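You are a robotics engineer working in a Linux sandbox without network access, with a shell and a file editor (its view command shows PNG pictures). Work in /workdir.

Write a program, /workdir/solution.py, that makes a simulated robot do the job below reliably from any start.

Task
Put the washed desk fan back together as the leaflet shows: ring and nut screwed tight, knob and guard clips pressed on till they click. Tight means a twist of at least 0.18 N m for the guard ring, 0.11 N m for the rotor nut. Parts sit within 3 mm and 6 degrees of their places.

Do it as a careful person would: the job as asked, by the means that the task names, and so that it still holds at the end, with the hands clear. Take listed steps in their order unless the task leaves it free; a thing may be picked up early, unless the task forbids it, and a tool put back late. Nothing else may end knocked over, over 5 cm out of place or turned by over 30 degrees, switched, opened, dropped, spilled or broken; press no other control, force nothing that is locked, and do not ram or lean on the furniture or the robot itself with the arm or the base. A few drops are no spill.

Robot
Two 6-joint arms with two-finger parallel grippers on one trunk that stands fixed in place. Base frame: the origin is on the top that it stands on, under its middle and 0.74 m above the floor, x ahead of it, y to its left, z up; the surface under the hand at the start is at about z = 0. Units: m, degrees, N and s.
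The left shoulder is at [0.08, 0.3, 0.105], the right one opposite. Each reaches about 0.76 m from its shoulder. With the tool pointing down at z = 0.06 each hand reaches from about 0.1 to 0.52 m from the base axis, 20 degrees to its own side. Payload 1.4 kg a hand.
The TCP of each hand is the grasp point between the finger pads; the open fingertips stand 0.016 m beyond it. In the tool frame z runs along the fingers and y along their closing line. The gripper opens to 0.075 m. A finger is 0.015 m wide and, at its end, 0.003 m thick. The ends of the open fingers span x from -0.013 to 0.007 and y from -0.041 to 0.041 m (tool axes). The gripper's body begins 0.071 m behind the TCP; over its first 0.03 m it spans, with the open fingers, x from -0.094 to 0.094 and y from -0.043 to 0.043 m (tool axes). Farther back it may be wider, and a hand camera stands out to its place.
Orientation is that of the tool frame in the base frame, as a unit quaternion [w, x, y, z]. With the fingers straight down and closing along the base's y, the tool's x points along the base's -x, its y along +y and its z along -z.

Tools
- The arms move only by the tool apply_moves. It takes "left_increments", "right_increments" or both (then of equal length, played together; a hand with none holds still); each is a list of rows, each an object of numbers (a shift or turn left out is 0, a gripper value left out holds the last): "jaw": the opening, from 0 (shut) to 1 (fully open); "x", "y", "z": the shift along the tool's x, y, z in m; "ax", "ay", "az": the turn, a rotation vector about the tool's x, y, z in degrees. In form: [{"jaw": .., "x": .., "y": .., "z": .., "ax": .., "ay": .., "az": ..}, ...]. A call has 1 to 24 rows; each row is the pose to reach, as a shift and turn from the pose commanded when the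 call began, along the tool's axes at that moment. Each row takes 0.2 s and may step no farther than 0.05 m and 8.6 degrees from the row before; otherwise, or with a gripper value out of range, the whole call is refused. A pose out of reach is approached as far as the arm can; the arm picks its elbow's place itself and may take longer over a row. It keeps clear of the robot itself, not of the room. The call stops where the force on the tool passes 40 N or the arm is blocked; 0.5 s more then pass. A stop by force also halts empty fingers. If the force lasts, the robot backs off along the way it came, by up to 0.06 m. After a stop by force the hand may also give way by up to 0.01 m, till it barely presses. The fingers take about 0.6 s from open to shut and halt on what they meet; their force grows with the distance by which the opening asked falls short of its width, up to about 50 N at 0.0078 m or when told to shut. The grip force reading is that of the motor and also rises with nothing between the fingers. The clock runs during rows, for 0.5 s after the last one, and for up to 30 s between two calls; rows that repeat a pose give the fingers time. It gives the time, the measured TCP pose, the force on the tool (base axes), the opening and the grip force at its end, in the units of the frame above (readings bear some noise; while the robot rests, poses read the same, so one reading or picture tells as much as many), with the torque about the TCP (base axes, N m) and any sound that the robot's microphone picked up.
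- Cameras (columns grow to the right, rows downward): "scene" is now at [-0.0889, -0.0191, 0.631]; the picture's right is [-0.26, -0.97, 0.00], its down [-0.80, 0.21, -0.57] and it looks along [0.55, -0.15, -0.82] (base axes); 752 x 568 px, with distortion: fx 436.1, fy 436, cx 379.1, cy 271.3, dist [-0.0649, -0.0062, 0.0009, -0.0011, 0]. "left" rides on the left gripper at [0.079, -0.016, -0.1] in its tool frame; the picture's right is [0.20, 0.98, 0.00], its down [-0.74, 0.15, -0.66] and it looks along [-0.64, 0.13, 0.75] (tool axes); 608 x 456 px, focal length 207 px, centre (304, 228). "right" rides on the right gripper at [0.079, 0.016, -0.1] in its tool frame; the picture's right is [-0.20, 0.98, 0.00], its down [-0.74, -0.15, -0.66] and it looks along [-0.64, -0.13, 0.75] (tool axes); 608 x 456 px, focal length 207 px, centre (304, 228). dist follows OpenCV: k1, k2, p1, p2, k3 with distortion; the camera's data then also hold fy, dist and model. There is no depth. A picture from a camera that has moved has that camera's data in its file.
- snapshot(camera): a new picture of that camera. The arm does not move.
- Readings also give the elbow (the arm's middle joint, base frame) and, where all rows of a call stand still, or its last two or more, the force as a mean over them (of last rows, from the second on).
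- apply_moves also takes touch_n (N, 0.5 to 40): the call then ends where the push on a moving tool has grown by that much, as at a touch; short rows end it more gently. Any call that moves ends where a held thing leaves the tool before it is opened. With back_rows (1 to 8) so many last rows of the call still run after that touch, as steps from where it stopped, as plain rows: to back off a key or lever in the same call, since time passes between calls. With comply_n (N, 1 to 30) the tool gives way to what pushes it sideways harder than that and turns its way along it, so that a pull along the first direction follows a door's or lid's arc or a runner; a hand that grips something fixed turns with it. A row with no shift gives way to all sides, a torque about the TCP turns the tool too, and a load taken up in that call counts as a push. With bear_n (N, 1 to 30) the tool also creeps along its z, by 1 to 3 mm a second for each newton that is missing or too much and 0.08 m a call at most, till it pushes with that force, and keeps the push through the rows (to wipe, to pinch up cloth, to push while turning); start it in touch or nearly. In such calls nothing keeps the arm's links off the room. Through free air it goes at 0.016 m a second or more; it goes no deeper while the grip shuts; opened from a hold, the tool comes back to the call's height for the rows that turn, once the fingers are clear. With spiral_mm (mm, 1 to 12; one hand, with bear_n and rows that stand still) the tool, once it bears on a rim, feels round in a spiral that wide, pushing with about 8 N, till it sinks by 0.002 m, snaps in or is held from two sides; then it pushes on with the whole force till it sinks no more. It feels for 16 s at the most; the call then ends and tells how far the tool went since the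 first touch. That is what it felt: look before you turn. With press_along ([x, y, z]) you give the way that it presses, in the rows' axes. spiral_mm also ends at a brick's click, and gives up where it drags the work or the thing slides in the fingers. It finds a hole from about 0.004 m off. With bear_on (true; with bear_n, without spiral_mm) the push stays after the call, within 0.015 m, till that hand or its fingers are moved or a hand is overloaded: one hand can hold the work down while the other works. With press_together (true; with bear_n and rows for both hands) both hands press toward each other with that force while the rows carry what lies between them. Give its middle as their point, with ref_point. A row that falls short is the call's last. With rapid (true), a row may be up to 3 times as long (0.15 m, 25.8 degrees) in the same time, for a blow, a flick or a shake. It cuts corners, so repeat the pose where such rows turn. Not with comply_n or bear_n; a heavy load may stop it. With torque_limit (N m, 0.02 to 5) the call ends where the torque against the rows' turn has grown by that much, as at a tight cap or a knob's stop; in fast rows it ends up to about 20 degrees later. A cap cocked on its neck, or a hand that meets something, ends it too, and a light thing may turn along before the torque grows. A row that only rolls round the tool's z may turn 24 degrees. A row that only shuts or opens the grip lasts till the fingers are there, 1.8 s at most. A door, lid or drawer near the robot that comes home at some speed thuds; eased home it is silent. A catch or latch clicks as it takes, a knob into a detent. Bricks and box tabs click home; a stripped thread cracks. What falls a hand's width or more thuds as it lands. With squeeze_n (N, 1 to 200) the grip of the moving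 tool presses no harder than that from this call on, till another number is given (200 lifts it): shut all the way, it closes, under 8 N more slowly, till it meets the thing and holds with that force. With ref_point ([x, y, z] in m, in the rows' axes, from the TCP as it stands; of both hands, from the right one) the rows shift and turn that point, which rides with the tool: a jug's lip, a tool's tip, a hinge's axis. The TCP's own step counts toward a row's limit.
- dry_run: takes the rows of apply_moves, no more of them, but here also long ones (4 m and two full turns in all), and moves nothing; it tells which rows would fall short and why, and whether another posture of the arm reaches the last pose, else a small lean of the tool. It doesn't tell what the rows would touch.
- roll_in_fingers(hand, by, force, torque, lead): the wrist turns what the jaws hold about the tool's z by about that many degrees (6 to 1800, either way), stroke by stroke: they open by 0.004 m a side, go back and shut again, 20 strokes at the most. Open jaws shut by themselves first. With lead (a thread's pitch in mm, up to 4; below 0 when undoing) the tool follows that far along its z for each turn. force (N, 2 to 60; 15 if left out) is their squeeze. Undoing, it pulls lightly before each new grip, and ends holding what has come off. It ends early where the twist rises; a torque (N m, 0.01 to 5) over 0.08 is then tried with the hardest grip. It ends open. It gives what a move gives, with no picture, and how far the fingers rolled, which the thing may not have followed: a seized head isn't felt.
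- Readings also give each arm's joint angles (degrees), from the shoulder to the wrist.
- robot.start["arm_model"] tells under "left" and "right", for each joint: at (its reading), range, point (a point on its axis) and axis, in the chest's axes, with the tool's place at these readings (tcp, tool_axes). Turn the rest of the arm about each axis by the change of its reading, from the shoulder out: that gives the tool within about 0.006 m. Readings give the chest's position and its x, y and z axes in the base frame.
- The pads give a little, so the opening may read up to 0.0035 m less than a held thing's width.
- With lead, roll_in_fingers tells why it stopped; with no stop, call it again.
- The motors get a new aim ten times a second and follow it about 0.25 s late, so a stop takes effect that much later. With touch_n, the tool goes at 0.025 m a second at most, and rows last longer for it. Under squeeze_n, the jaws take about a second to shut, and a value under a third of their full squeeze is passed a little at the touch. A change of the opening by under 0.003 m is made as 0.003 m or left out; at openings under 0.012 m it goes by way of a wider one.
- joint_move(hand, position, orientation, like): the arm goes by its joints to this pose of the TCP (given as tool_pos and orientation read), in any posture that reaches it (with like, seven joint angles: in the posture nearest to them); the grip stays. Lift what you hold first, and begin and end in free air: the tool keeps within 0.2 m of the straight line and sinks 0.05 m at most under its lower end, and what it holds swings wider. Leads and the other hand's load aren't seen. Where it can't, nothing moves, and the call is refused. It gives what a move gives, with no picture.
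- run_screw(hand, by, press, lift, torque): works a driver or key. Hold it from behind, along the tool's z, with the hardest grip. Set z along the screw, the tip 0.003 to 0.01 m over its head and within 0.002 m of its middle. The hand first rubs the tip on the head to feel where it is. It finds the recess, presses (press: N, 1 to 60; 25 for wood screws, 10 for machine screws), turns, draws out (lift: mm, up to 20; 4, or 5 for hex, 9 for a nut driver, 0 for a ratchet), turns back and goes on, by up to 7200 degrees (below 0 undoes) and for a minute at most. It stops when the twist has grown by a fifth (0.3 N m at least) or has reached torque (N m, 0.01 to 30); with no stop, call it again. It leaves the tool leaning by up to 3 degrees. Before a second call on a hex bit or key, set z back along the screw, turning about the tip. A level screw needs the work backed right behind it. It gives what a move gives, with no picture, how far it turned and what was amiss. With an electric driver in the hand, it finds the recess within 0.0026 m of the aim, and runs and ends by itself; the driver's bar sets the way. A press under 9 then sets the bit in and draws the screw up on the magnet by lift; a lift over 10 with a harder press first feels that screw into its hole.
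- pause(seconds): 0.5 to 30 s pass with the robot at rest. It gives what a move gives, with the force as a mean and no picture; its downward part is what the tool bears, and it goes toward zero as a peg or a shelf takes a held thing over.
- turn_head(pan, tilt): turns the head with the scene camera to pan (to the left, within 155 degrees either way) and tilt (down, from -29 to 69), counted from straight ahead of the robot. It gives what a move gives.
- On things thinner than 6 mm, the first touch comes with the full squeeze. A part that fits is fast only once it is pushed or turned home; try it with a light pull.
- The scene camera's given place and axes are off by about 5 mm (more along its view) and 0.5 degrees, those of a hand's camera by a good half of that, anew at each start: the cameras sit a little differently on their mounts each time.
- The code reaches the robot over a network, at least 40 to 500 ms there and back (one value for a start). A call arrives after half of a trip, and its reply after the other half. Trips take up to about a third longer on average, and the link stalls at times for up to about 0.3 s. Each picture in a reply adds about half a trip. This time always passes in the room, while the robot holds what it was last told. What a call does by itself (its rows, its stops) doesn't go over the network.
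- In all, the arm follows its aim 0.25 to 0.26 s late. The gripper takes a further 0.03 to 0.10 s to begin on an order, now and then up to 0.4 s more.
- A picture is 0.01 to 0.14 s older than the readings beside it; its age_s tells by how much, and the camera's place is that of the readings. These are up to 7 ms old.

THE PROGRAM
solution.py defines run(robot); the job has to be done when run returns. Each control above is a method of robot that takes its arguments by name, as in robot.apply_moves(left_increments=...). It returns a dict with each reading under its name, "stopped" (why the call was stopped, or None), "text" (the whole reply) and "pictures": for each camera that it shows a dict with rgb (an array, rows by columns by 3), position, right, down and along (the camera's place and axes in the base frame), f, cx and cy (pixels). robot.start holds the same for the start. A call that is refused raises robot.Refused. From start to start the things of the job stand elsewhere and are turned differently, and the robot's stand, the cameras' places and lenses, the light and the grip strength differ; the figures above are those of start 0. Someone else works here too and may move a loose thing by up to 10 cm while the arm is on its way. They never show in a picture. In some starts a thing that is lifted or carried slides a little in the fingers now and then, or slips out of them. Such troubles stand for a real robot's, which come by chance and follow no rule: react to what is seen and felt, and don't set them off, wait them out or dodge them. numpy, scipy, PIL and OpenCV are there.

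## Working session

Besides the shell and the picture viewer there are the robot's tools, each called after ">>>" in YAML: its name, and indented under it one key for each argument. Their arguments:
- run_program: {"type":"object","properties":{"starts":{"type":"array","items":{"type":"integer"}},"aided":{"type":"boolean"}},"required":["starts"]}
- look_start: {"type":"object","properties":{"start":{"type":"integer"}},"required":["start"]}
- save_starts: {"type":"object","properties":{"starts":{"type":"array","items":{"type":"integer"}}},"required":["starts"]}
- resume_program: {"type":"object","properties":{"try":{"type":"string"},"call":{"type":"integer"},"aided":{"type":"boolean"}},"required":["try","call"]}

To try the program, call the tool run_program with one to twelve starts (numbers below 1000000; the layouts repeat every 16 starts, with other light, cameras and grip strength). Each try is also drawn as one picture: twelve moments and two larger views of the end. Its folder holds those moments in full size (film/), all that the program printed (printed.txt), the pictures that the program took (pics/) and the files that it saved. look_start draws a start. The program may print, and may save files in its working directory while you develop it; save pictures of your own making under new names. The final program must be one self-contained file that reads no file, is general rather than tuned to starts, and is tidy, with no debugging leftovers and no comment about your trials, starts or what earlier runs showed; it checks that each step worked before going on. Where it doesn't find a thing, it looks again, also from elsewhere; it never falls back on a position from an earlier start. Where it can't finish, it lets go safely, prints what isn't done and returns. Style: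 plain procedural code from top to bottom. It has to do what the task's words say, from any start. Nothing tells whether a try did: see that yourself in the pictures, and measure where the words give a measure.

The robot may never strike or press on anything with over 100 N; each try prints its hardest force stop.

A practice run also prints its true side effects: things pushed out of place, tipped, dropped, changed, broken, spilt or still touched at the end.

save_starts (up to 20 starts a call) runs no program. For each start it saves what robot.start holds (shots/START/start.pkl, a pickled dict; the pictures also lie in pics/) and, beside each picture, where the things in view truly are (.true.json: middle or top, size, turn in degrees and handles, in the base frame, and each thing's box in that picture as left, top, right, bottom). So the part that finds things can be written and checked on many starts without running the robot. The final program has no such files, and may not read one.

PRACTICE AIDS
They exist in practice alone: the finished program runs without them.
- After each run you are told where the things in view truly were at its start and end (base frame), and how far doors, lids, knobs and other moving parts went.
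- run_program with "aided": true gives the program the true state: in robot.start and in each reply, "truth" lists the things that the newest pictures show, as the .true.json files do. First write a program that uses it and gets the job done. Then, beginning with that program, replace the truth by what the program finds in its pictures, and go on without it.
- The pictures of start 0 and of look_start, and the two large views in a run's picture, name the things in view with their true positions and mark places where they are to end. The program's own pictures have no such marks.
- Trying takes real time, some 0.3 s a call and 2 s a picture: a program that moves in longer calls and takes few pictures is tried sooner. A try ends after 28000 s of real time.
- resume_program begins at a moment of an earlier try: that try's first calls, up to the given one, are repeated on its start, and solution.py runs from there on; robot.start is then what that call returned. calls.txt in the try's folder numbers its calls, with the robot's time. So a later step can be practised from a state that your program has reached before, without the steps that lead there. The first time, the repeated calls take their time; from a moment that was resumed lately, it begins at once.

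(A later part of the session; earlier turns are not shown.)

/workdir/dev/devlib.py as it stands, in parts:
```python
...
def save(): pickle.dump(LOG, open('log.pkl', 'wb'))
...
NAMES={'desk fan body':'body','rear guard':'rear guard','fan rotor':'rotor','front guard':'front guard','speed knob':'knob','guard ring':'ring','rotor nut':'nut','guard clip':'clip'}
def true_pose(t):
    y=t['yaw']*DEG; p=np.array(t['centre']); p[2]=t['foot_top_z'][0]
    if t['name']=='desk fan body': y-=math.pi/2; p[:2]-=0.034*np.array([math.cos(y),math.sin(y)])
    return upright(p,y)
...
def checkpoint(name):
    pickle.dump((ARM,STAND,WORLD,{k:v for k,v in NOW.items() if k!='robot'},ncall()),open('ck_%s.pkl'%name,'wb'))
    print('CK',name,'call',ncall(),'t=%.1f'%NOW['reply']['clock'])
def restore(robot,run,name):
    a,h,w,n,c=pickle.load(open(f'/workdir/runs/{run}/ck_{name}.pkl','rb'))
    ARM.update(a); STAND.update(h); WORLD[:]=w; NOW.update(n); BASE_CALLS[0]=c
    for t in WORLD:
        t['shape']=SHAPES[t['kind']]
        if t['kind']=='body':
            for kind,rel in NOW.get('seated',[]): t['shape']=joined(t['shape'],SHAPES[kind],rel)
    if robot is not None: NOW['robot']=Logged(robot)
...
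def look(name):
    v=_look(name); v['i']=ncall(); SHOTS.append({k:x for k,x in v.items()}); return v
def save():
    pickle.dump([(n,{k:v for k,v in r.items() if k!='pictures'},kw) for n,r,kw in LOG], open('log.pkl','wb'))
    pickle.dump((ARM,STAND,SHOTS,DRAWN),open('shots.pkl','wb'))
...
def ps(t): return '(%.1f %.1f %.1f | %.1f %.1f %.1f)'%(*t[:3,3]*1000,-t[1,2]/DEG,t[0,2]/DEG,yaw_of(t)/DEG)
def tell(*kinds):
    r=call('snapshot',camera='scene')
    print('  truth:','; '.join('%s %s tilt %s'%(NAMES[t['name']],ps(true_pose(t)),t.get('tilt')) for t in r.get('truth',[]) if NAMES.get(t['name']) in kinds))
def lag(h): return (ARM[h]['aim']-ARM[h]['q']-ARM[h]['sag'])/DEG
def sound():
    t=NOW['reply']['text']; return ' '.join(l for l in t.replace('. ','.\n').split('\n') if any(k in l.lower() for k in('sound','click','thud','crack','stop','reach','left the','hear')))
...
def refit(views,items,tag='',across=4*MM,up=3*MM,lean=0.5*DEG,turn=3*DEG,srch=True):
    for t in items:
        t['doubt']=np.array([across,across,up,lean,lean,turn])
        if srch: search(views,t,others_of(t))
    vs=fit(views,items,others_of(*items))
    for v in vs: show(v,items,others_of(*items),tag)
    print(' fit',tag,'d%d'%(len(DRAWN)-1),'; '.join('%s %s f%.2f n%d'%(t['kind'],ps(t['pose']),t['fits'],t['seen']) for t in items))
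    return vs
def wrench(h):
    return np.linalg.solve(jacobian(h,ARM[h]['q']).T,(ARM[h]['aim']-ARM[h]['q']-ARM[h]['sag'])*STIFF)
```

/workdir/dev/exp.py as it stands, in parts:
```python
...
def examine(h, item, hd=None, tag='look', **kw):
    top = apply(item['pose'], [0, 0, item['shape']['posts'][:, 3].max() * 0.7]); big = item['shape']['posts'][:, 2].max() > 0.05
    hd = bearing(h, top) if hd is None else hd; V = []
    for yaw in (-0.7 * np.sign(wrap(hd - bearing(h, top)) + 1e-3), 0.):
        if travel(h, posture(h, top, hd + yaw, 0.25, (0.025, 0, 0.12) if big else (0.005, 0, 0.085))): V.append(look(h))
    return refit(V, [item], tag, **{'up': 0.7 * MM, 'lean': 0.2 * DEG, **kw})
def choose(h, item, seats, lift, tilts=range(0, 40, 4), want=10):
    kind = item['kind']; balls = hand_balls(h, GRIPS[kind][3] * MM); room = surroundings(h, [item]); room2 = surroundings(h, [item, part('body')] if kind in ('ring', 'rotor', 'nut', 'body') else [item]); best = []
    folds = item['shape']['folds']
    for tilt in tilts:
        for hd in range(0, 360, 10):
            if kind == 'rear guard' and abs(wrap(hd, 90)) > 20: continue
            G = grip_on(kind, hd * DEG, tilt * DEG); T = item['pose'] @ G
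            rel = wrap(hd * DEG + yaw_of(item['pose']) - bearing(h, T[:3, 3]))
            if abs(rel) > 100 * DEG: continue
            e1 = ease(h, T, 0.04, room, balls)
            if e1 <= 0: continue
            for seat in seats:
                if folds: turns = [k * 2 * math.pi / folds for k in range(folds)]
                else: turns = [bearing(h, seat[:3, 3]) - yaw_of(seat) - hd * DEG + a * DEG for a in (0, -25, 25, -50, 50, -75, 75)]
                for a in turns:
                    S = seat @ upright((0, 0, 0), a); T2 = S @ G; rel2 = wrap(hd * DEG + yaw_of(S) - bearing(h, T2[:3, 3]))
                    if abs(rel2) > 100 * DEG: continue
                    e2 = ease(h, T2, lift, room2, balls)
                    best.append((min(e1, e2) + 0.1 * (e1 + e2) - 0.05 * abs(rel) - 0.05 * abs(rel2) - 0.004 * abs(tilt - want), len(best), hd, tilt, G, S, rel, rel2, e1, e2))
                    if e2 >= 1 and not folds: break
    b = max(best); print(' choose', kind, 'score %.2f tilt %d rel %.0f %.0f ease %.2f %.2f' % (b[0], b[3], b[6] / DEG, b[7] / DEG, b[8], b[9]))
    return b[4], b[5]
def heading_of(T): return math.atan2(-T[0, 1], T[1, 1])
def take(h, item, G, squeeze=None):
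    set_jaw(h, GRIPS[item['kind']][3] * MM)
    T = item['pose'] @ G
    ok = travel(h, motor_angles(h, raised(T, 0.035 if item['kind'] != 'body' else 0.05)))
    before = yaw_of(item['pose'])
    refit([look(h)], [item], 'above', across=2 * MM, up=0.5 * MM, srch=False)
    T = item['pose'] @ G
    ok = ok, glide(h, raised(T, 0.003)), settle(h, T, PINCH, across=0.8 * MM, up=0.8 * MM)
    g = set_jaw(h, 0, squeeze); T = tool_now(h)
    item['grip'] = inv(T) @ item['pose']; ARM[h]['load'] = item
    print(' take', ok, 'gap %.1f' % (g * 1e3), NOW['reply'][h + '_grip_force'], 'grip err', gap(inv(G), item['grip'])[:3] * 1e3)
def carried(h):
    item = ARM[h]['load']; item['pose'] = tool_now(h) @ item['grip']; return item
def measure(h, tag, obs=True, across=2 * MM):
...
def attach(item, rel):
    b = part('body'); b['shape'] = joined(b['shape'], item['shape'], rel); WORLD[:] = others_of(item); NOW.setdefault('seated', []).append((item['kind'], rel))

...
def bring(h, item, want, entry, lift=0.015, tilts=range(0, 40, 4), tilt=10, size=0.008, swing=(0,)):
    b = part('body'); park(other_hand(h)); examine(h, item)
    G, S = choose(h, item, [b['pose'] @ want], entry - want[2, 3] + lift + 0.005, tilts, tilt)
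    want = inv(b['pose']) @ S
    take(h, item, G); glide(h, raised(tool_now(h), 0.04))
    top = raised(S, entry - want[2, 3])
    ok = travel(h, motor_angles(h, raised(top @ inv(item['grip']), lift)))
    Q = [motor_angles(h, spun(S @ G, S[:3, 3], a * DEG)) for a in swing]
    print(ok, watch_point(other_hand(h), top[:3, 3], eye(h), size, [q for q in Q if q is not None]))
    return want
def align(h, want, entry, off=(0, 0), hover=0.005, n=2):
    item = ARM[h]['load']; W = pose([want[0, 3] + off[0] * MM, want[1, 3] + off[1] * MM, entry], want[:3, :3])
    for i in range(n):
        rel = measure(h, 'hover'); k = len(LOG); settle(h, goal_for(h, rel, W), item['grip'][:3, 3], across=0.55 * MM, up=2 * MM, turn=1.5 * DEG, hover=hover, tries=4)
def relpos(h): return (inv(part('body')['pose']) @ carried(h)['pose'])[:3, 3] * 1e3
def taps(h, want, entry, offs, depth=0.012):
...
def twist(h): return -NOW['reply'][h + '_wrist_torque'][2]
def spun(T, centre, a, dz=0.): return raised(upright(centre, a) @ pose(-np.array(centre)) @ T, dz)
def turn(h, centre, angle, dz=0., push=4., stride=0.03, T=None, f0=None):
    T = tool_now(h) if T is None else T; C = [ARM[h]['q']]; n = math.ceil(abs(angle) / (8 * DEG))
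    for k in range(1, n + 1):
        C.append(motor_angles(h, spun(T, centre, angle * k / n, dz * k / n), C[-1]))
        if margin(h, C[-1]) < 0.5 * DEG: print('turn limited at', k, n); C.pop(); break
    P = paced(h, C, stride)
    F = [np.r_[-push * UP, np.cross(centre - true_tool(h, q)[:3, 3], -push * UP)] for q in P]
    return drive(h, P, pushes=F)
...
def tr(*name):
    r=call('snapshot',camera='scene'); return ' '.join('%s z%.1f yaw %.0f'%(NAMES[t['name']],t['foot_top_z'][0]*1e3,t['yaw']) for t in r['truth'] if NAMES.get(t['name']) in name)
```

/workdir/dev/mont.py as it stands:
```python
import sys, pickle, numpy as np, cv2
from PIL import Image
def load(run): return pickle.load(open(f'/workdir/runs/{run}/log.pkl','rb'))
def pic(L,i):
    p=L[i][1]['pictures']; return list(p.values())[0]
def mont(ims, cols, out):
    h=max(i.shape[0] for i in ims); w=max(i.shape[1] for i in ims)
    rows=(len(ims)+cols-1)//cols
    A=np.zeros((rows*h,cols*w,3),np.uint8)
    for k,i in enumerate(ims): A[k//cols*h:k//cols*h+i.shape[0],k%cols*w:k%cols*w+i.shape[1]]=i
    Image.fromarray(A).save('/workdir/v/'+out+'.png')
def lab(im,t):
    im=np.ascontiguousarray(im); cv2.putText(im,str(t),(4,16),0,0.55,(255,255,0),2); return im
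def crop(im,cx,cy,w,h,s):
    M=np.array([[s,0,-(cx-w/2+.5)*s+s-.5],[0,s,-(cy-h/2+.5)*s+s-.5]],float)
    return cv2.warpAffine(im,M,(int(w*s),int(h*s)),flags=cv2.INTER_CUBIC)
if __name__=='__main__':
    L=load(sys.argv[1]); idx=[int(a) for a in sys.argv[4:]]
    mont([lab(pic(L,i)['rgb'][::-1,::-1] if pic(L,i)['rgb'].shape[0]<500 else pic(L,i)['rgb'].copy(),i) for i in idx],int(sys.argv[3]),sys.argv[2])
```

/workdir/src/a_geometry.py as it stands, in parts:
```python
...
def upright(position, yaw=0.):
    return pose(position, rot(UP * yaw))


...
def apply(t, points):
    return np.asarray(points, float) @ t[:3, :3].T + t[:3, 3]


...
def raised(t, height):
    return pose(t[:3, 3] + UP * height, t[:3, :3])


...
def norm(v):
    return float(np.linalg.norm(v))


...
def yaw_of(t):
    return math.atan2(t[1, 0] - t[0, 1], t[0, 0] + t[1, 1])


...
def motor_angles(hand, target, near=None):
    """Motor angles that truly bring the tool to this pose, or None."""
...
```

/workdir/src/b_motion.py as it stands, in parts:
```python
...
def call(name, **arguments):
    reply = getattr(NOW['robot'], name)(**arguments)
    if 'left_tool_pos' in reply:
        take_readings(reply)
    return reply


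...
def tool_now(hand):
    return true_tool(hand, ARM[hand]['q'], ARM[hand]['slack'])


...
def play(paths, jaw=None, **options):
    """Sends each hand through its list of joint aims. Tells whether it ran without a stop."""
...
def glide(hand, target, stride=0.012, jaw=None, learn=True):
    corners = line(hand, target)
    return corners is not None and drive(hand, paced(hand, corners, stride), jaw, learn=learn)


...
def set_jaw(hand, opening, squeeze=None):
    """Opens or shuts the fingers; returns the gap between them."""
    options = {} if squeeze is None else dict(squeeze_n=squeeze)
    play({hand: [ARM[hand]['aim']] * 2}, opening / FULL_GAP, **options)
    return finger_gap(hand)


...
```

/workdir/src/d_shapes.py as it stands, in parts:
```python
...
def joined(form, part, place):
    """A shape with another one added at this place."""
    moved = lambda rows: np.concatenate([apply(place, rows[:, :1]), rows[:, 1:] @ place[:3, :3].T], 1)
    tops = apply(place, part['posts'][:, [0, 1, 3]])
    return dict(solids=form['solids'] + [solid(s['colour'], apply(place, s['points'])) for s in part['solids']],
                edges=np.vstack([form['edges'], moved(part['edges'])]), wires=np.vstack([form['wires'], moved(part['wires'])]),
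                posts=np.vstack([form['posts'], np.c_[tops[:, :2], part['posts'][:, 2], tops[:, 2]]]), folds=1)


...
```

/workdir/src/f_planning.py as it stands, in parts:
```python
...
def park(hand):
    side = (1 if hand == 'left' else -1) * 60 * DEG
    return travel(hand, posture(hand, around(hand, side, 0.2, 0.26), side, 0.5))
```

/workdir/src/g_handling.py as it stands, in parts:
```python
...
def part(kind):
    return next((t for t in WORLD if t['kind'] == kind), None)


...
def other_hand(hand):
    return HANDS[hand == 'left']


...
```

```bash
cd /workdir; python - <<'E'
p='dev/exp.py'; s=open(p).read()
s=s.replace("""    T = item['pose'] @ G
    ok = ok, glide(h, raised(T, 0.003))""","""    if item['fits'] < 0.3:
        park(h); r = call('snapshot', camera='scene')
        item['pose'] = min((true_pose(t) for t in r['truth'] if NAMES.get(t['name']) == item['kind']), key=lambda p: norm(gap(p, item['pose'])[:3])); return False
    T = item['pose'] @ G
    ok = ok, glide(h, raised(T, 0.003))""")
s=s.replace("""gap(inv(G), item['grip'])[:3] * 1e3)
""","""gap(inv(G), item['grip'])[:3] * 1e3); return True
""")
s=s.replace("""    b = part('body'); park(other_hand(h)); examine(h, item)
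    G, S = choose(h, item, [b['pose'] @ want], entry - want[2, 3] + lift + 0.005, tilts, tilt)
    want = inv(b['pose']) @ S
    take(h, item, G); glide""","""    b = part('body'); park(other_hand(h))
    for _ in range(3):
        examine(h, item)
        G, S = choose(h, item, [b['pose'] @ want], entry - want[2, 3] + lift + 0.005, tilts, tilt)
        if take(h, item, G): break
    want = inv(b['pose']) @ S
    glide""")
open(p,'w').write(s)
E
cat > solution.py <<'E'
import sys
sys.path.insert(0, '/workdir/dev')
from exp import *
def run(robot):
    restore(robot, '024_start3', 'rotor_on')
    b = part('body'); h = 'left'; r = part('nut')
    want = bring(h, r, upright([0, 0, 0.156]), 0.168, lift=0.012, tilt=20, tilts=(20, 24, 28), size=0.01, swing=(-60, -30, 0, 30, 60))
    align(h, want, 0.168); measure(h, 'hover'); checkpoint('nut_hover')
    dip(h, r['grip'][:3, 3], 0.014); print(relpos(h), sound(), tr('nut')); measure(h, 'touch')
    c = carried(h)['pose'][:3, 3]; T0 = tool_now(h); a0 = 0
    for a in (-4, -4, -4, 4, 4, 4, 4, 4, 4):
        turn(h, c, a * DEG, push=2, T=spun(T0, c, a0 * DEG)); a0 += a; print(a0, relpos(h), '%.2f' % twist(h), NOW['reply'][h + '_ft_force'], lag(h), sound(), tr('nut', 'rotor', 'body'))
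    save()
E
```

```text
(no output)
```

>>> resume_program:
  try: "024_start3"
  call: 402
  aided: true

```text
start 3: the program ran to its end; ended at 724 s after 64 calls; force stops 0; side effects: df nut is still touched; picture: runs/025_start3/film.png
truly, at the start (base frame, m): desk fan body middle [0.422, -0.052, 0.084], turned -90.0 degrees; rear guard middle [0.376, 0.378, 0.036], turned -179.0 degrees; fan rotor middle [0.304, -0.279, 0.02], turned -55.0 degrees; front guard middle [0.447, -0.432, 0.029], turned -90.0 degrees; speed knob middle [0.245, 0.217, 0.013], turned -8.0 degrees; guard ring middle [0.475, 0.165, 0.011], turned -90.0 degrees; rotor nut middle [0.407, 0.185, 0.015], turned -52.0 degrees; guard clip middle [0.202, 0.264, 0.007], turned 85.0 degrees; guard clip middle [0.329, 0.165, 0.013], turned 155.0 degrees; guard clip middle [0.464, -0.311, 0.013], turned 121.0 degrees; guard clip middle [0.327, -0.431, 0.013], turned -129.0 degrees; left fan tray middle [0.385, 0.275, 0.006], turned -90.0 degrees; right fan tray middle [0.385, -0.365, 0.006], turned -90.0 degrees; daisy t-shirt middle [0.332, 0.587, 0.044], its own corners (two of the hem, then the upper outer ends) [[0.34, 0.493, 0.003], [0.314, 0.597, 0.002], [0.461, 0.506, 0.012], [0.273, 0.518, 0.001]], the middle of its top edge [0.364, 0.697, 0.005], 12% lying open; desk fan leaflet middle [0.647, -0.045, 0.133], turned -90.0 degrees
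truly, at the end (base frame, m): desk fan body middle [0.232, -0.013, 0.084], turned -90.0 degrees; rear guard middle [0.266, -0.012, 0.136], turned 92.0 degrees; fan rotor middle [0.266, -0.012, 0.141], turned 0.0 degrees; front guard middle [0.447, -0.432, 0.029], turned -90.0 degrees; speed knob middle [0.154, -0.013, 0.03], turned -61.0 degrees; guard ring middle [0.266, -0.012, 0.115], turned -129.0 degrees; rotor nut middle [0.266, -0.012, 0.174], turned -74.0 degrees; guard clip middle [0.202, 0.264, 0.007], turned 85.0 degrees; guard clip middle [0.329, 0.165, 0.013], turned 155.0 degrees; guard clip middle [0.327, -0.431, 0.013], turned -129.0 degrees; left fan tray middle [0.385, 0.275, 0.006], turned -90.0 degrees; desk fan leaflet middle [0.647, -0.045, 0.133], turned -90.0 degrees; right fan tray middle [0.385, -0.365, 0.006], turned -90.0 degrees
 fit look d1 nut (403.3 187.3 6.2 | -0.1 0.5 -54.6) f0.76 n132
 choose nut score 1.20 tilt 20 rel 4 -0 ease 1.00 1.00
 fit above d2 nut (403.4 187.7 6.2 | -0.1 0.5 -54.6) f0.05 n76
 fit look d4 nut (473.7 164.7 5.8 | -0.2 -0.3 -51.1) f0.83 n132
 choose nut score 1.20 tilt 20 rel -3 -0 ease 1.00 1.00
 fit above d5 nut (474.1 165.7 5.8 | -0.3 -0.4 -51.2) f0.87 n77
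 take (True, True, True) gap 26.4 57.8 grip err [-0.33 -0.67  0.38]
True True
 meas hover d7 rel (0.0 -0.8 181.0 | -0.7 -0.9 92.8) f 0.86 0.64 n 78 dgrip [0.91 0.27 0.45] sd [0.33 0.38 0.29] sway [array([2.5, 0.7, 2.2])]
 meas hover d9 rel (-0.7 -0.5 172.6 | 0.3 -0.4 93.1) f 0.69 0.56 n 77 dgrip [-0.47  0.1   0.65] sd [0.39 0.45 0.32] sway [array([-0.6, -2.7, -0. ])]
 meas hover d11 rel (0.5 -1.2 174.3 | 1.0 -0.3 93.7) f 0.69 0.64 n 78 dgrip [ 0.48 -0.19 -0.74] sd [0.39 0.42 0.29] sway [array([1.2, 0.1, 2.3])]
CK nut_hover call 444 t=702.3
[ -0.15  -0.63 163.53]  nut z164.0 yaw -85
 meas touch d13 rel (0.5 -0.6 163.7 | -0.7 -1.4 93.8) f 0.84 0.64 n 81 dgrip [0.26 0.16 0.  ] sd [0.34 0.37 0.27] sway [array([1.5, 0.8, 1.7])]
-4 [  0.66  -0.84 163.82] -0.07 [-0.3, -0.4, 1.7] [-0.11  0.57  0.02  0.58 -0.29 -0.49]  body z0.0 yaw -90 rotor z125.0 yaw 0 nut z164.0 yaw -90
-8 [  1.04  -0.81 163.44] -0.14 [-0.6, 2.4, 1.1] [-0.11  0.87  0.45  0.56 -0.25 -0.8 ]  body z0.0 yaw -90 rotor z125.0 yaw 0 nut z164.0 yaw -93
-12 [  0.88  -0.86 163.82] -0.10 [0.3, -4.0, 3.2] [ 0.05 -0.17  0.88  0.01  0.08 -0.57]  body z0.0 yaw -90 rotor z125.0 yaw 0 nut z164.0 yaw -97
-8 [  1.24  -0.98 163.83] 0.07 [0.9, -1.5, 2.4] [ 0.07 -0.16  0.89  0.    0.48  0.46]  body z0.0 yaw -90 rotor z125.0 yaw 0 nut z164.0 yaw -94
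-4 [  1.09  -1.03 163.89] 0.06 [2.2, -2.9, 4.0] [-0.   -0.05  0.75  0.15  0.27  0.47]  body z0.0 yaw -90 rotor z125.0 yaw 0 nut z164.0 yaw -90
0 [  1.01  -0.91 163.67] 0.08 [-0.5, 2.5, 1.3] [0.03 0.45 0.53 0.03 0.31 0.39]  body z0.0 yaw -90 rotor z125.0 yaw 0 nut z164.0 yaw -86
4 [  0.63  -0.28 163.88] 0.03 [-1.0, 2.3, 0.8] [ 0.11  0.32  1.11 -0.05  0.49  0.6 ]  body z0.0 yaw -90 rotor z125.0 yaw 0 nut z164.0 yaw -82
8 [  0.98  -0.06 164.14] 0.03 [-0.1, 0.8, 0.9] [ 0.05 -0.14  0.89  0.17  0.46  0.48]  body z0.0 yaw -90 rotor z125.0 yaw 0 nut z164.0 yaw -78
12 [  0.73  -0.49 163.42] 0.09 [-2.7, 5.4, -1.1] [0.18 1.04 0.19 0.9  0.63 0.7 ]  body z0.0 yaw -90 rotor z125.0 yaw 0 nut z164.0 yaw -74
```

```bash
cd /workdir; ls v | head -50; ls runs/002*/pics | head -30; ls runs
```

```text
a.png
b.png
ba.pkl
fit9.pkl
geo4.pkl
geo9.pkl
grip.png
leaf0.png
match.pkl
sc0.png
sc1.png
sc2.png
sc3.png
000_left.json
000_left.png
000_right.json
000_right.png
000_scene.json
000_scene.png
002_start3
003_start3
004_start3
005_start19
005_start3
005_start35
006_start3
007_start3
008_start3
009_start15
010_start15
010_start4
011_start3
012_start3
013_start3
014_start3
015_start3
016_start3
017_start3
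018_start3
019_start3
020_start3
021_start3
022_start3
023_start3
024_start3
025_start3
```

View /workdir/v/leaf0.png

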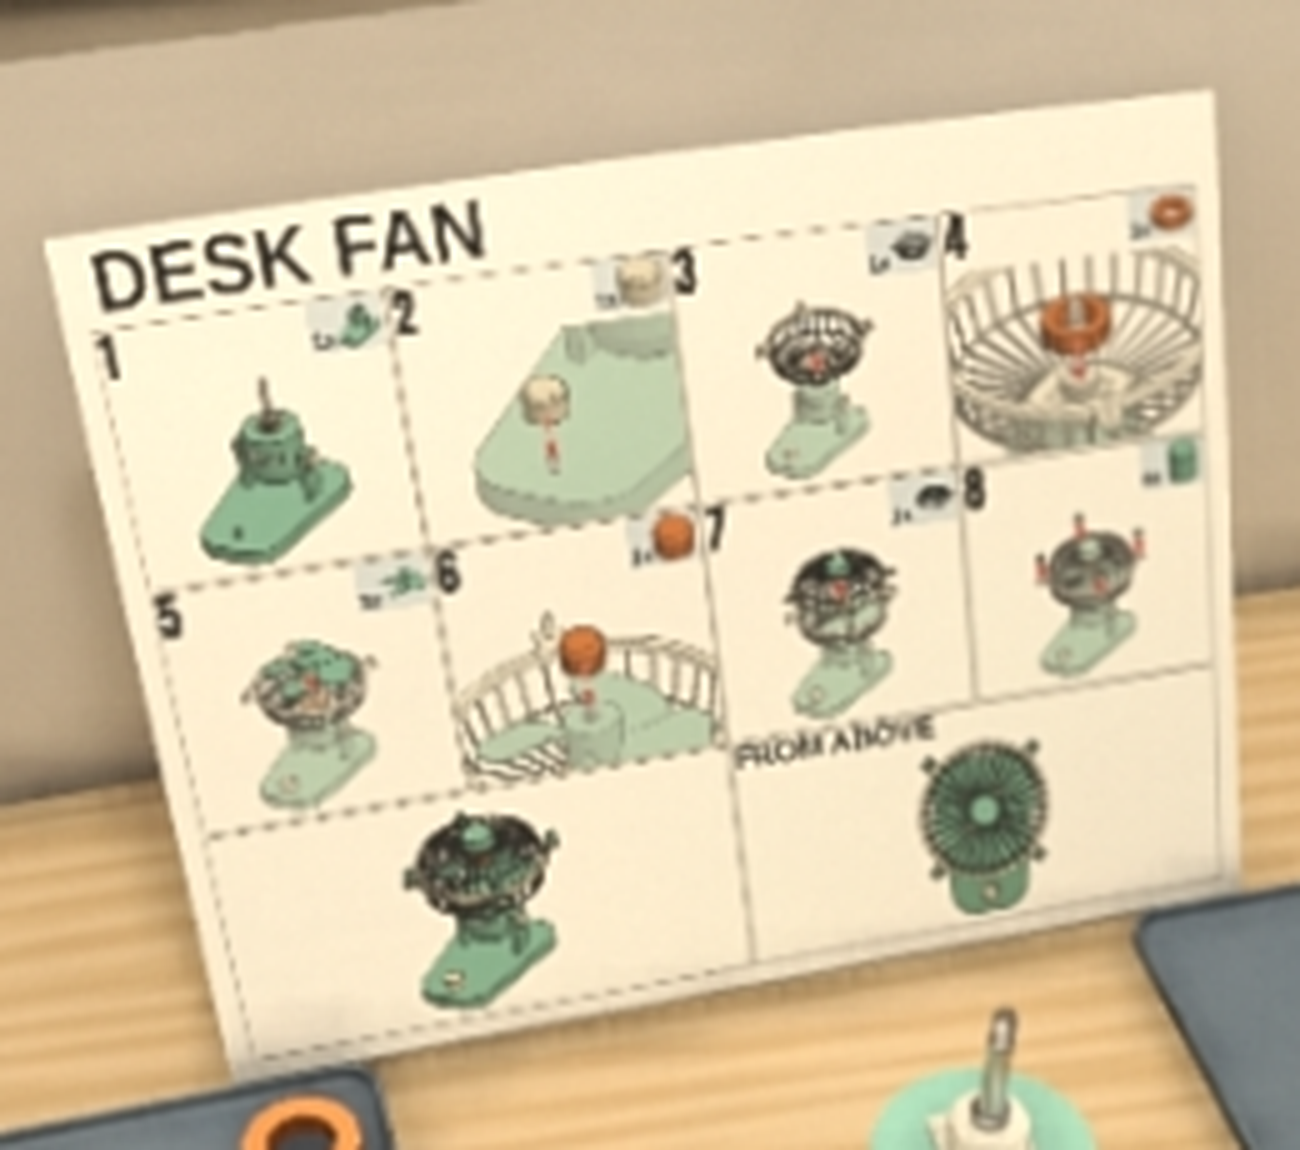

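```bash
cd /workdir; cat dev/see.py; ls runs/004_start3/pics | head -80 | tr '\n' ' '
```

```text
# see.py RUN out cols [size] items...   item: d<k> = drawn overlay k, r<k> = raw crop of drawn k, or call number of a shot
import sys; sys.path.insert(0,'/workdir/dev')
from devlib import *
import mont
def overlay(view, things, others=(), size=500, pad=14, span=3, box=None, marks=True):
    S=blockers(view,list(things)+list(others)); TR=[traces(view,t,S) for t in things]; TR=[t for t in TR if len(t['points'])]
    if not TR: return cv2.resize(view['rgb'][::-1,::-1],(size,size*3//4))
    P=np.vstack([t['pixels'] for t in TR]); lo,hi=P.min(0)-pad,P.max(0)+pad; c=(lo+hi)/2; w=max((hi-lo).max(),70)
    if box is not None: c=project(view,box[0]); w=box[1]
    s=size/w; M=np.array([[s,0,size/2-c[0]*s],[0,s,size/2-c[1]*s]])
    if view['name']!='scene': M=np.array([[-s,0,size/2+c[0]*s],[0,-s,size/2+c[1]*s]])
    im=cv2.warpAffine(view['rgb'],M,(size,size),flags=cv2.INTER_CUBIC)
    for t in TR if marks else []:
        off,cl=find_edges(view,t,span)
        for p,n,o,c_ in zip(t['pixels'],t['normals'],off,cl):
            a=M@[*p,1]; b=M@[*(p+n*o),1]
            if c_>0.15: cv2.line(im,tuple((a*16).astype(int)),tuple((b*16).astype(int)),(255,0,255),1,cv2.LINE_AA,4)
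            cv2.circle(im,tuple((a*16).astype(int)),18,(0,0,255) if c_>0.15 else (255,0,0),-1,cv2.LINE_AA,4)
    return im
def load(run):
    a,h,S,D=pickle.load(open(glob.glob(f'/workdir/runs/{run}*/shots.pkl')[0],'rb')); ARM.update(a); STAND.update(h); return {v['i']:v for v in S},D
if __name__=='__main__':
    S,D=load(sys.argv[1]); size=int(sys.argv[3]); ims=[]
    for a in sys.argv[4:]:
        if a[0] in 'dr':
            v,t,o,tag=D[int(a[1:])]; ims.append(mont.lab(overlay(v,t,o,size,marks=a[0]=='d'),f"{a} #{v['i']} {tag}"))
        else:
            k,*c=a.split(','); v=S[int(k)]; im=v['rgb'] if v['name']=='scene' else v['rgb'][::-1,::-1]
            if c: im=mont.crop(np.ascontiguousarray(im),int(c[0]),int(c[1]),int(c[2]),int(c[2]),size/int(c[2]))
            else: im=cv2.resize(im,(size,size*3//4),interpolation=cv2.INTER_AREA)
            ims.append(mont.lab(im,k))
    mont.mont(ims,int(sys.argv[2]),'a')
000_left.json 000_left.png 000_right.json 000_right.png 000_scene.json 000_scene.png 006_right.json 006_right.png 008_right.json 008_right.png 010_right.json 010_right.png 013_right.json 013_right.png 015_right.json 015_right.png 018_right.json 018_right.png 022_right.json 022_right.png 024_right.json 024_right.png 029_right.json 029_right.png 033_right.json 033_right.png 035_right.json 035_right.png 038_right.json 038_right.png 040_right.json 040_right.png 045_left.json 045_left.png 047_left.json 047_left.png 050_left.json 050_left.png 052_left.json 052_left.png 055_left.json 055_left.png 057_left.json 057_left.png 061_left.json 061_left.png 063_left.json 063_left.png 068_left.json 068_left.png 072_left.json 072_left.png 076_left.json 076_left.png 079_left.json 079_left.png 083_left.json 083_left.png 087_left.json 087_left.png 091_left.json 091_left.png 094_left.json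 094_left.png 098_scene.json 098_scene.png 
```

```bash
cd /workdir; cat > solution.py <<'E'
import sys
sys.path.insert(0, '/workdir/dev')
from exp import *
def run(robot):
    restore(robot, '025_start3', 'nut_hover')
    b = part('body'); h = 'left'; r = part('nut')
    dip(h, r['grip'][:3, 3], 0.014); print(relpos(h), sound(), tr('nut'))
    c = carried(h)['pose'][:3, 3]; T0 = tool_now(h); a0 = 0; total = 0; z = lambda: 0
    for stroke in range(22):
        while a0 > -60:
            step = -60
            turn(h, c, step * DEG, push=2, T=spun(T0, c, a0 * DEG, total / 360 * 0.0015), dz=step / 360 * 0.0015); a0 += step; total += step
            print(total, relpos(h), '%.2f' % twist(h), lag(h)[5:], sound(), tr('nut', 'rotor', 'body') if a0 <= -60 else '')
            if twist(h) < -0.2: break
        if twist(h) < -0.2: break
        set_jaw(h, 0.040); turn(h, c, 120 * DEG, push=0, T=spun(T0, c, a0 * DEG, total / 360 * 0.0015)); a0 += 120
        set_jaw(h, 0)
    print(tr('nut', 'rotor', 'body'))
    checkpoint('nut_seat')
    save()
E
```

```text
(no output)
```

>>> resume_program:
  try: "025_start3"
  call: 444
  aided: true

```text
start 3: the program ran to its end; ended at 973 s after 111 calls; force stops 0; side effects: df nut is still touched; picture: runs/026_start3/film.png
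truly, at the start (base frame, m): desk fan body middle [0.422, -0.052, 0.084], turned -90.0 degrees; rear guard middle [0.376, 0.378, 0.036], turned -179.0 degrees; fan rotor middle [0.304, -0.279, 0.02], turned -55.0 degrees; front guard middle [0.447, -0.432, 0.029], turned -90.0 degrees; speed knob middle [0.245, 0.217, 0.013], turned -8.0 degrees; guard ring middle [0.475, 0.165, 0.011], turned -90.0 degrees; rotor nut middle [0.407, 0.185, 0.015], turned -52.0 degrees; guard clip middle [0.202, 0.264, 0.007], turned 85.0 degrees; guard clip middle [0.329, 0.165, 0.013], turned 155.0 degrees; guard clip middle [0.464, -0.311, 0.013], turned 121.0 degrees; guard clip middle [0.327, -0.431, 0.013], turned -129.0 degrees; left fan tray middle [0.385, 0.275, 0.006], turned -90.0 degrees; right fan tray middle [0.385, -0.365, 0.006], turned -90.0 degrees; daisy t-shirt middle [0.332, 0.587, 0.044], its own corners (two of the hem, then the upper outer ends) [[0.34, 0.493, 0.003], [0.314, 0.597, 0.002], [0.461, 0.506, 0.012], [0.273, 0.518, 0.001]], the middle of its top edge [0.364, 0.697, 0.005], 12% lying open; desk fan leaflet middle [0.647, -0.045, 0.133], turned -90.0 degrees
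truly, at the end (base frame, m): desk fan body middle [0.232, -0.012, 0.084], turned -90.0 degrees; rear guard middle [0.267, -0.012, 0.136], turned 92.0 degrees; fan rotor middle [0.266, -0.012, 0.141], turned -1.0 degrees; front guard middle [0.447, -0.432, 0.029], turned -90.0 degrees; speed knob middle [0.154, -0.013, 0.03], turned -61.0 degrees; guard ring middle [0.266, -0.012, 0.115], turned -129.0 degrees; rotor nut middle [0.267, -0.012, 0.166], turned -84.0 degrees; guard clip middle [0.202, 0.264, 0.007], turned 85.0 degrees; guard clip middle [0.329, 0.165, 0.013], turned 155.0 degrees; guard clip middle [0.327, -0.431, 0.013], turned -129.0 degrees; left fan tray middle [0.385, 0.275, 0.006], turned -90.0 degrees; desk fan leaflet middle [0.647, -0.045, 0.133], turned -90.0 degrees; right fan tray middle [0.385, -0.365, 0.006], turned -90.0 degrees
[-0.47]  body z0.0 yaw -90 rotor z125.0 yaw 0 nut z163.0 yaw 94
-240 [ -0.21  -0.07 160.98] -0.07 [-0.61]  
-300 [  0.45  -0.51 160.73] -0.02 [-0.48]  body z0.0 yaw -90 rotor z125.0 yaw 0 nut z163.0 yaw -25
-360 [ -0.28  -0.4  160.07] -0.06 [-0.2]  
-420 [  0.02  -1.01 159.75] -0.03 [-0.51]  body z0.0 yaw -90 rotor z125.0 yaw 0 nut z162.0 yaw -145
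-480 [ -0.43  -0.24 159.47] -0.08 [-0.49]  
-540 [  0.11  -0.72 158.84] -0.06 [-0.58]  body z0.0 yaw -90 rotor z125.0 yaw 0 nut z162.0 yaw 95
-600 [ -0.4   -0.48 159.45] -0.09 [-0.3]  
-660 [ -0.02  -0.83 159.35] -0.07 [-0.46]  body z0.0 yaw -90 rotor z125.0 yaw 0 nut z162.0 yaw -25
-720 [ -0.44   0.08 159.6 ] -0.07 [-0.36]  
-780 [  0.34  -0.38 159.24] -0.07 [-0.1]  body z0.0 yaw -90 rotor z125.0 yaw 0 nut z161.0 yaw -146
-840 [  0.02  -0.4  159.41] -0.06 [-0.59]  
-900 [  0.63  -0.67 158.84] -0.02 [-0.53]  body z0.0 yaw -90 rotor z125.0 yaw 0 nut z161.0 yaw 95
-960 [ -0.26  -0.87 157.94] -0.06 [-0.4]  
-1020 [ -0.16  -1.1  157.69] -0.05 [-0.19]  body z0.0 yaw -90 rotor z125.0 yaw 0 nut z160.0 yaw -25
-1080 [ -0.42  -0.2  158.1 ] -0.08 [-0.28]  
-1140 [  0.02  -0.83 157.5 ] -0.05 [-0.59]  body z0.0 yaw -90 rotor z125.0 yaw 0 nut z160.0 yaw -145
-1200 [ -0.49  -0.84 156.56] -0.08 [-0.62]  
-1260 [ -0.21  -1.26 156.03] -0.04 [0.04]  body z0.0 yaw -90 rotor z125.0 yaw 0 nut z159.0 yaw 94
-1320 [ -0.22  -0.94 156.4 ] -0.04 [-0.42]  
-1380 [ -0.24  -1.36 156.32] -0.04 [-0.21]  body z0.0 yaw -90 rotor z125.0 yaw -1 nut z159.0 yaw -26
-1440 [ -0.57  -0.36 155.67] -0.05 [-0.13]  
-1500 [  0.17  -0.73 155.14] -0.02 [-0.6]  body z0.0 yaw -90 rotor z126.0 yaw -1 nut z159.0 yaw -146
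-1560 [ -0.32  -0.68 155.17] -0.05 [-0.19]  
-1620 [ -0.22  -0.82 154.97] -0.09 [-0.2]  body z0.0 yaw -90 rotor z126.0 yaw -1 nut z158.0 yaw 95
-1680 [ -0.63  -0.79 155.08] -0.09 [-0.2]  
-1740 [ -0.09  -1.2  154.75] -0.08 [-0.46]  body z0.0 yaw -90 rotor z125.0 yaw -1 nut z158.0 yaw -25
-1800 [  0.04  -1.75 154.28] -0.07 [-0.37]  
-1860 [ -0.7   -2.08 154.14] -0.05 [0.22]  body z0.0 yaw -90 rotor z125.0 yaw -1 nut z157.0 yaw -145
-1920 [  0.09  -0.67 153.26] -0.07 [-0.63]  
-1980 [  0.04  -1.37 153.16] -0.05 [-0.51]  body z0.0 yaw -90 rotor z125.0 yaw -1 nut z157.0 yaw 95
-2040 [ -0.39  -0.33 153.56] -0.09 [-0.62]  
-2100 [  0.03  -0.85 153.14] -0.08 [-0.29]  body z0.0 yaw -90 rotor z125.0 yaw -1 nut z157.0 yaw -25
-2160 [ -0.13  -0.87 153.42] -0.25 [-1.48]  
body z0.0 yaw -90 rotor z125.0 yaw -1 nut z156.0 yaw -84
CK nut_seat call 555 t=973.0
```

```bash
cd /workdir; cat > solution.py <<'E'
import sys
sys.path.insert(0, '/workdir/dev')
from exp import *
def run(robot):
    restore(robot, '026_start3', 'nut_seat')
    b = part('body'); h = 'left'; r = part('nut'); c = apply(b['pose'], [0, 0, 0.156])
    T0 = tool_now(h); a = 0; q = ARM[h]['q']; hd = heading_of(T0)
    for k in range(12):
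        a -= 1.5
        q2 = motor_angles(h, spun(T0, c, a * DEG), q); play({h: [ARM[h]['aim'] + (q2 - q) / 2, ARM[h]['aim'] + q2 - q]}); q = q2
        print(a, 'hand %.1f' % ((heading_of(tool_now(h)) - hd) / DEG), '%.2f' % twist(h), NOW['reply'][h + '_ft_force'], lag(h), sound(), 'w %.2f' % wrench(h)[5], tr('nut', 'rotor', 'body'))
    set_jaw(h, 0.044); ARM[h]['load'] = None; attach(r, upright((0, 0, 0.156))); glide(h, raised(tool_now(h), 0.04))
    refit([look(h), look('right')], [b], 'body', across=3 * MM, turn=6 * DEG); tell('body')
    park(h); park('right'); checkpoint('nut_on')
    save()
E
```

```text
(no output)
```

>>> resume_program:
  try: "026_start3"
  call: 555
  aided: true

```text
start 3: the program ran to its end; ended at 1004 s after 32 calls; force stops 0; side effects: none; picture: runs/027_start3/film.png
truly, at the start (base frame, m): desk fan body middle [0.422, -0.052, 0.084], turned -90.0 degrees; rear guard middle [0.376, 0.378, 0.036], turned -179.0 degrees; fan rotor middle [0.304, -0.279, 0.02], turned -55.0 degrees; front guard middle [0.447, -0.432, 0.029], turned -90.0 degrees; speed knob middle [0.245, 0.217, 0.013], turned -8.0 degrees; guard ring middle [0.475, 0.165, 0.011], turned -90.0 degrees; rotor nut middle [0.407, 0.185, 0.015], turned -52.0 degrees; guard clip middle [0.202, 0.264, 0.007], turned 85.0 degrees; guard clip middle [0.329, 0.165, 0.013], turned 155.0 degrees; guard clip middle [0.464, -0.311, 0.013], turned 121.0 degrees; guard clip middle [0.327, -0.431, 0.013], turned -129.0 degrees; left fan tray middle [0.385, 0.275, 0.006], turned -90.0 degrees; right fan tray middle [0.385, -0.365, 0.006], turned -90.0 degrees; daisy t-shirt middle [0.332, 0.587, 0.044], its own corners (two of the hem, then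 the upper outer ends) [[0.34, 0.493, 0.003], [0.314, 0.597, 0.002], [0.461, 0.506, 0.012], [0.273, 0.518, 0.001]], the middle of its top edge [0.364, 0.697, 0.005], 12% lying open; desk fan leaflet middle [0.647, -0.045, 0.133], turned -90.0 degrees
truly, at the end (base frame, m): desk fan body middle [0.235, -0.002, 0.084], turned -100.0 degrees; rear guard middle [0.269, -0.008, 0.136], turned 81.0 degrees; fan rotor middle [0.269, -0.008, 0.141], turned -12.0 degrees; front guard middle [0.447, -0.432, 0.029], turned -90.0 degrees; speed knob middle [0.158, 0.012, 0.03], turned -71.0 degrees; guard ring middle [0.269, -0.008, 0.115], turned -140.0 degrees; rotor nut middle [0.269, -0.008, 0.166], turned -96.0 degrees; guard clip middle [0.202, 0.264, 0.007], turned 85.0 degrees; guard clip middle [0.329, 0.165, 0.013], turned 155.0 degrees; guard clip middle [0.464, -0.311, 0.013], turned 121.0 degrees; guard clip middle [0.327, -0.431, 0.013], turned -129.0 degrees; daisy t-shirt middle [0.332, 0.587, 0.044], its own corners (two of the hem, then the upper outer ends) [[0.34, 0.493, 0.003], [0.314, 0.597, 0.002], [0.461, 0.506, 0.012], [0.273, 0.518, 0.001]], the middle of its top edge [0.364, 0.697, 0.005], 12% lying open; right fan tray middle [0.385, -0.365, 0.006], turned -90.0 degrees; left fan tray middle [0.385, 0.275, 0.006], turned -90.0 degrees
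-1.5 hand -1.6 -0.29 [-2.2, 0.5, -0.7] [-0.04 -0.19  0.55  0.4  -0.64 -1.35]  w -0.27 body z0.0 yaw -90 rotor z125.0 yaw -1 nut z156.0 yaw -85
-3.0 hand -2.3 -0.39 [-0.8, -1.6, 0.0] [-0.11 -0.13  0.48  0.4  -1.   -2.08]  w -0.43 body z0.0 yaw -90 rotor z125.0 yaw -1 nut z156.0 yaw -86
-4.5 hand -3.7 -0.41 [-2.2, 0.4, 0.5] [-0.05 -0.07  0.46  0.27 -0.95 -2.14]  w -0.42 body z0.0 yaw -91 rotor z125.0 yaw -3 nut z156.0 yaw -87
-6.0 hand -4.9 -0.43 [-1.9, -0.1, -0.2] [ 0.06 -0.04  0.44  0.24 -0.92 -2.39]  w -0.45 body z0.0 yaw -92 rotor z125.0 yaw -3 nut z156.0 yaw -88
-7.5 hand -6.4 -0.44 [-2.1, -0.1, -0.9] [ 0.13 -0.03  0.4   0.2  -0.85 -2.32]  w -0.42 body z0.0 yaw -93 rotor z125.0 yaw -5 nut z156.0 yaw -89
-9.0 hand -7.9 -0.44 [-4.5, 3.3, -0.6] [ 0.09 -0.02  0.37  0.15 -1.01 -2.27]  w -0.43 body z0.0 yaw -94 rotor z125.0 yaw -6 nut z156.0 yaw -90
-10.5 hand -9.2 -0.39 [-1.5, 1.7, -0.2] [-0.04 -0.05  0.44  0.02 -1.32 -2.6 ]  w -0.51 body z0.0 yaw -95 rotor z125.0 yaw -7 nut z156.0 yaw -91
-12.0 hand -10.6 -0.44 [-2.1, 1.8, 0.0] [-0.02  0.    0.38  0.04 -1.37 -2.64]  w -0.52 body z0.0 yaw -96 rotor z125.0 yaw -8 nut z156.0 yaw -92
-13.5 hand -12.1 -0.45 [-0.4, -1.2, 2.1] [ 0.08  0.08  0.31  0.06 -1.3  -2.53]  w -0.50 body z0.0 yaw -97 rotor z125.0 yaw -9 nut z156.0 yaw -93
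-15.0 hand -13.3 -0.48 [-1.1, 1.2, -0.2] [ 0.15  0.01  0.4   0.   -1.31 -2.78]  w -0.52 body z0.0 yaw -98 rotor z125.0 yaw -10 nut z156.0 yaw -94
-16.5 hand -15.0 -0.47 [-0.4, -0.1, -0.2] [ 0.25  0.07  0.29  0.09 -1.27 -2.43]  w -0.46 body z0.0 yaw -99 rotor z126.0 yaw -11 nut z156.0 yaw -95
-18.0 hand -16.4 -0.50 [-1.1, -0.7, 1.6] [ 0.28  0.18  0.15  0.21 -1.35 -2.57]  w -0.52 body z0.0 yaw -100 rotor z126.0 yaw -12 nut z156.0 yaw -96
 fit body d1 body (265.9 -6.5 -0.1 | -0.2 0.3 -178.9) f0.44 n2121
  truth: body (268.5 -7.9 0.0 | -0.0 0.0 170.0) tilt 0
CK nut_on call 587 t=1003.8
```

```bash
cd /workdir; grep -n "knob" runs/016_start3/printed.txt | head; grep -n "knob" runs/017_start3/printed.txt | head -5; python dev/see.py 016 3 400 r0 r1 r2 r3 r4 r5
```

```text
1: fit look d1 knob (240.6 219.0 6.0 | -0.2 0.5 -7.5) f0.92 n131
2: choose knob score 0.64 tilt 12 rel -3 -0 ease 1.00 0.50
3: fit above d2 knob (240.5 219.1 6.1 | -0.2 0.3 -7.5) f0.95 n73
9:CK knob_hover call 98 t=168.4
24:  truth: body (265.0 -13.2 0.0 | -0.0 0.0 -177.0) tilt 0; knob (153.0 -20.0 22.0 | -0.0 0.0 -57.0) tilt 0
25:CK knob_on call 211 t=322.6
```

View /workdir/v/a.png

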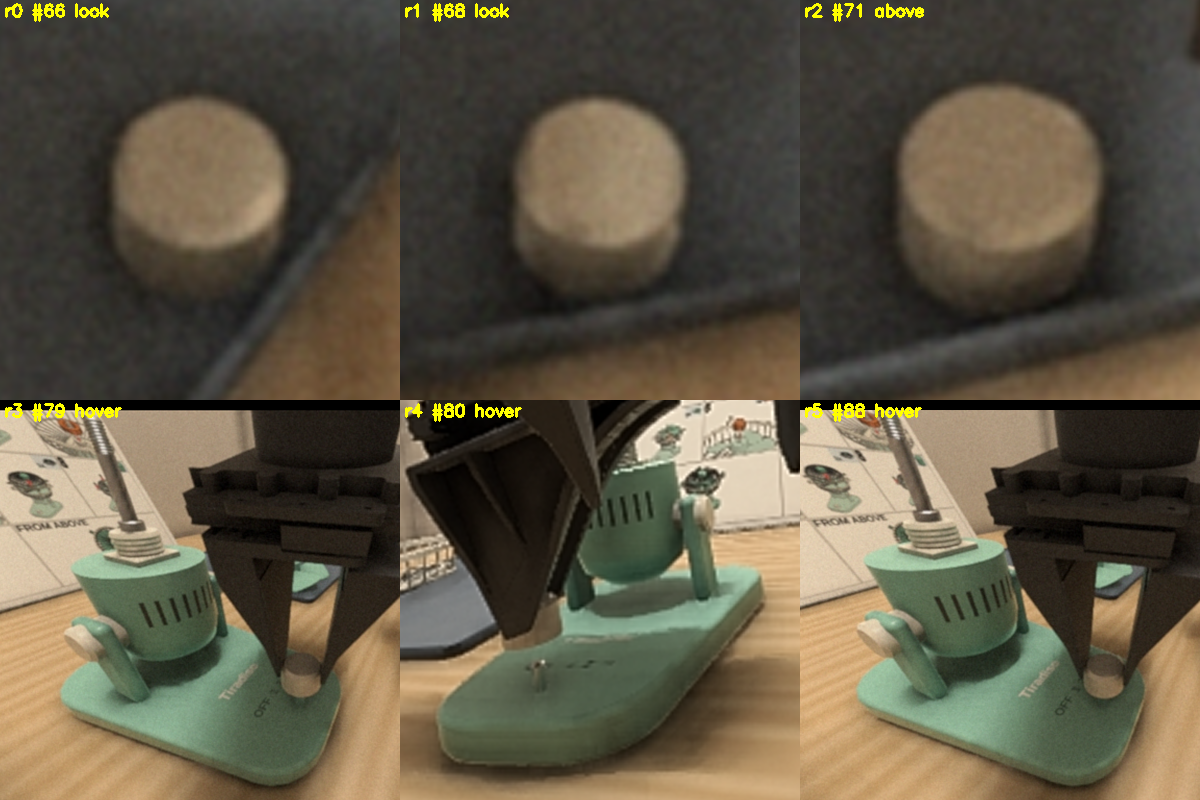

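```bash
cd /workdir; python - <<'E'
p='src/d_shapes.py'; s=open(p).read()
s=s.replace("wires=np.vstack([form['wires'], moved(part['wires'])]),","wires=form['wires'],")
open(p,'w').write(s)
E
cat > solution.py <<'E'
import sys
sys.path.insert(0, '/workdir/dev')
from exp import *
def run(robot):
    restore(robot, '027_start3', 'nut_on')
    b = part('body'); b['pose'] = upright(b['pose'][:3, 3], 170 * DEG); print([(k, ps(r)) for k, r in NOW['seated']])
    h = 'right'; r = part('front guard'); gy = yaw_of(dict(NOW['seated'])['rear guard'])
    examine(h, b, tag='body', turn=2 * DEG); tell('body', 'rear guard')
    want = bring(h, r, upright([0, 0, 0.153], gy), 0.167, lift=0.02, tilt=20, size=0.09)
    align(h, want, 0.167); measure(h, 'hover'); checkpoint('front_hover'); tell('front guard', 'body', 'rear guard')
    taps(h, want, 0.167, [(0, 0), (1.5, 0), (-1.5, 0), (0, 1.5), (0, -1.5), (2.5, 0), (0, 2.5), (-2.5, 0), (0, -2.5)])
    save()
E
```

```text
(no output)
```

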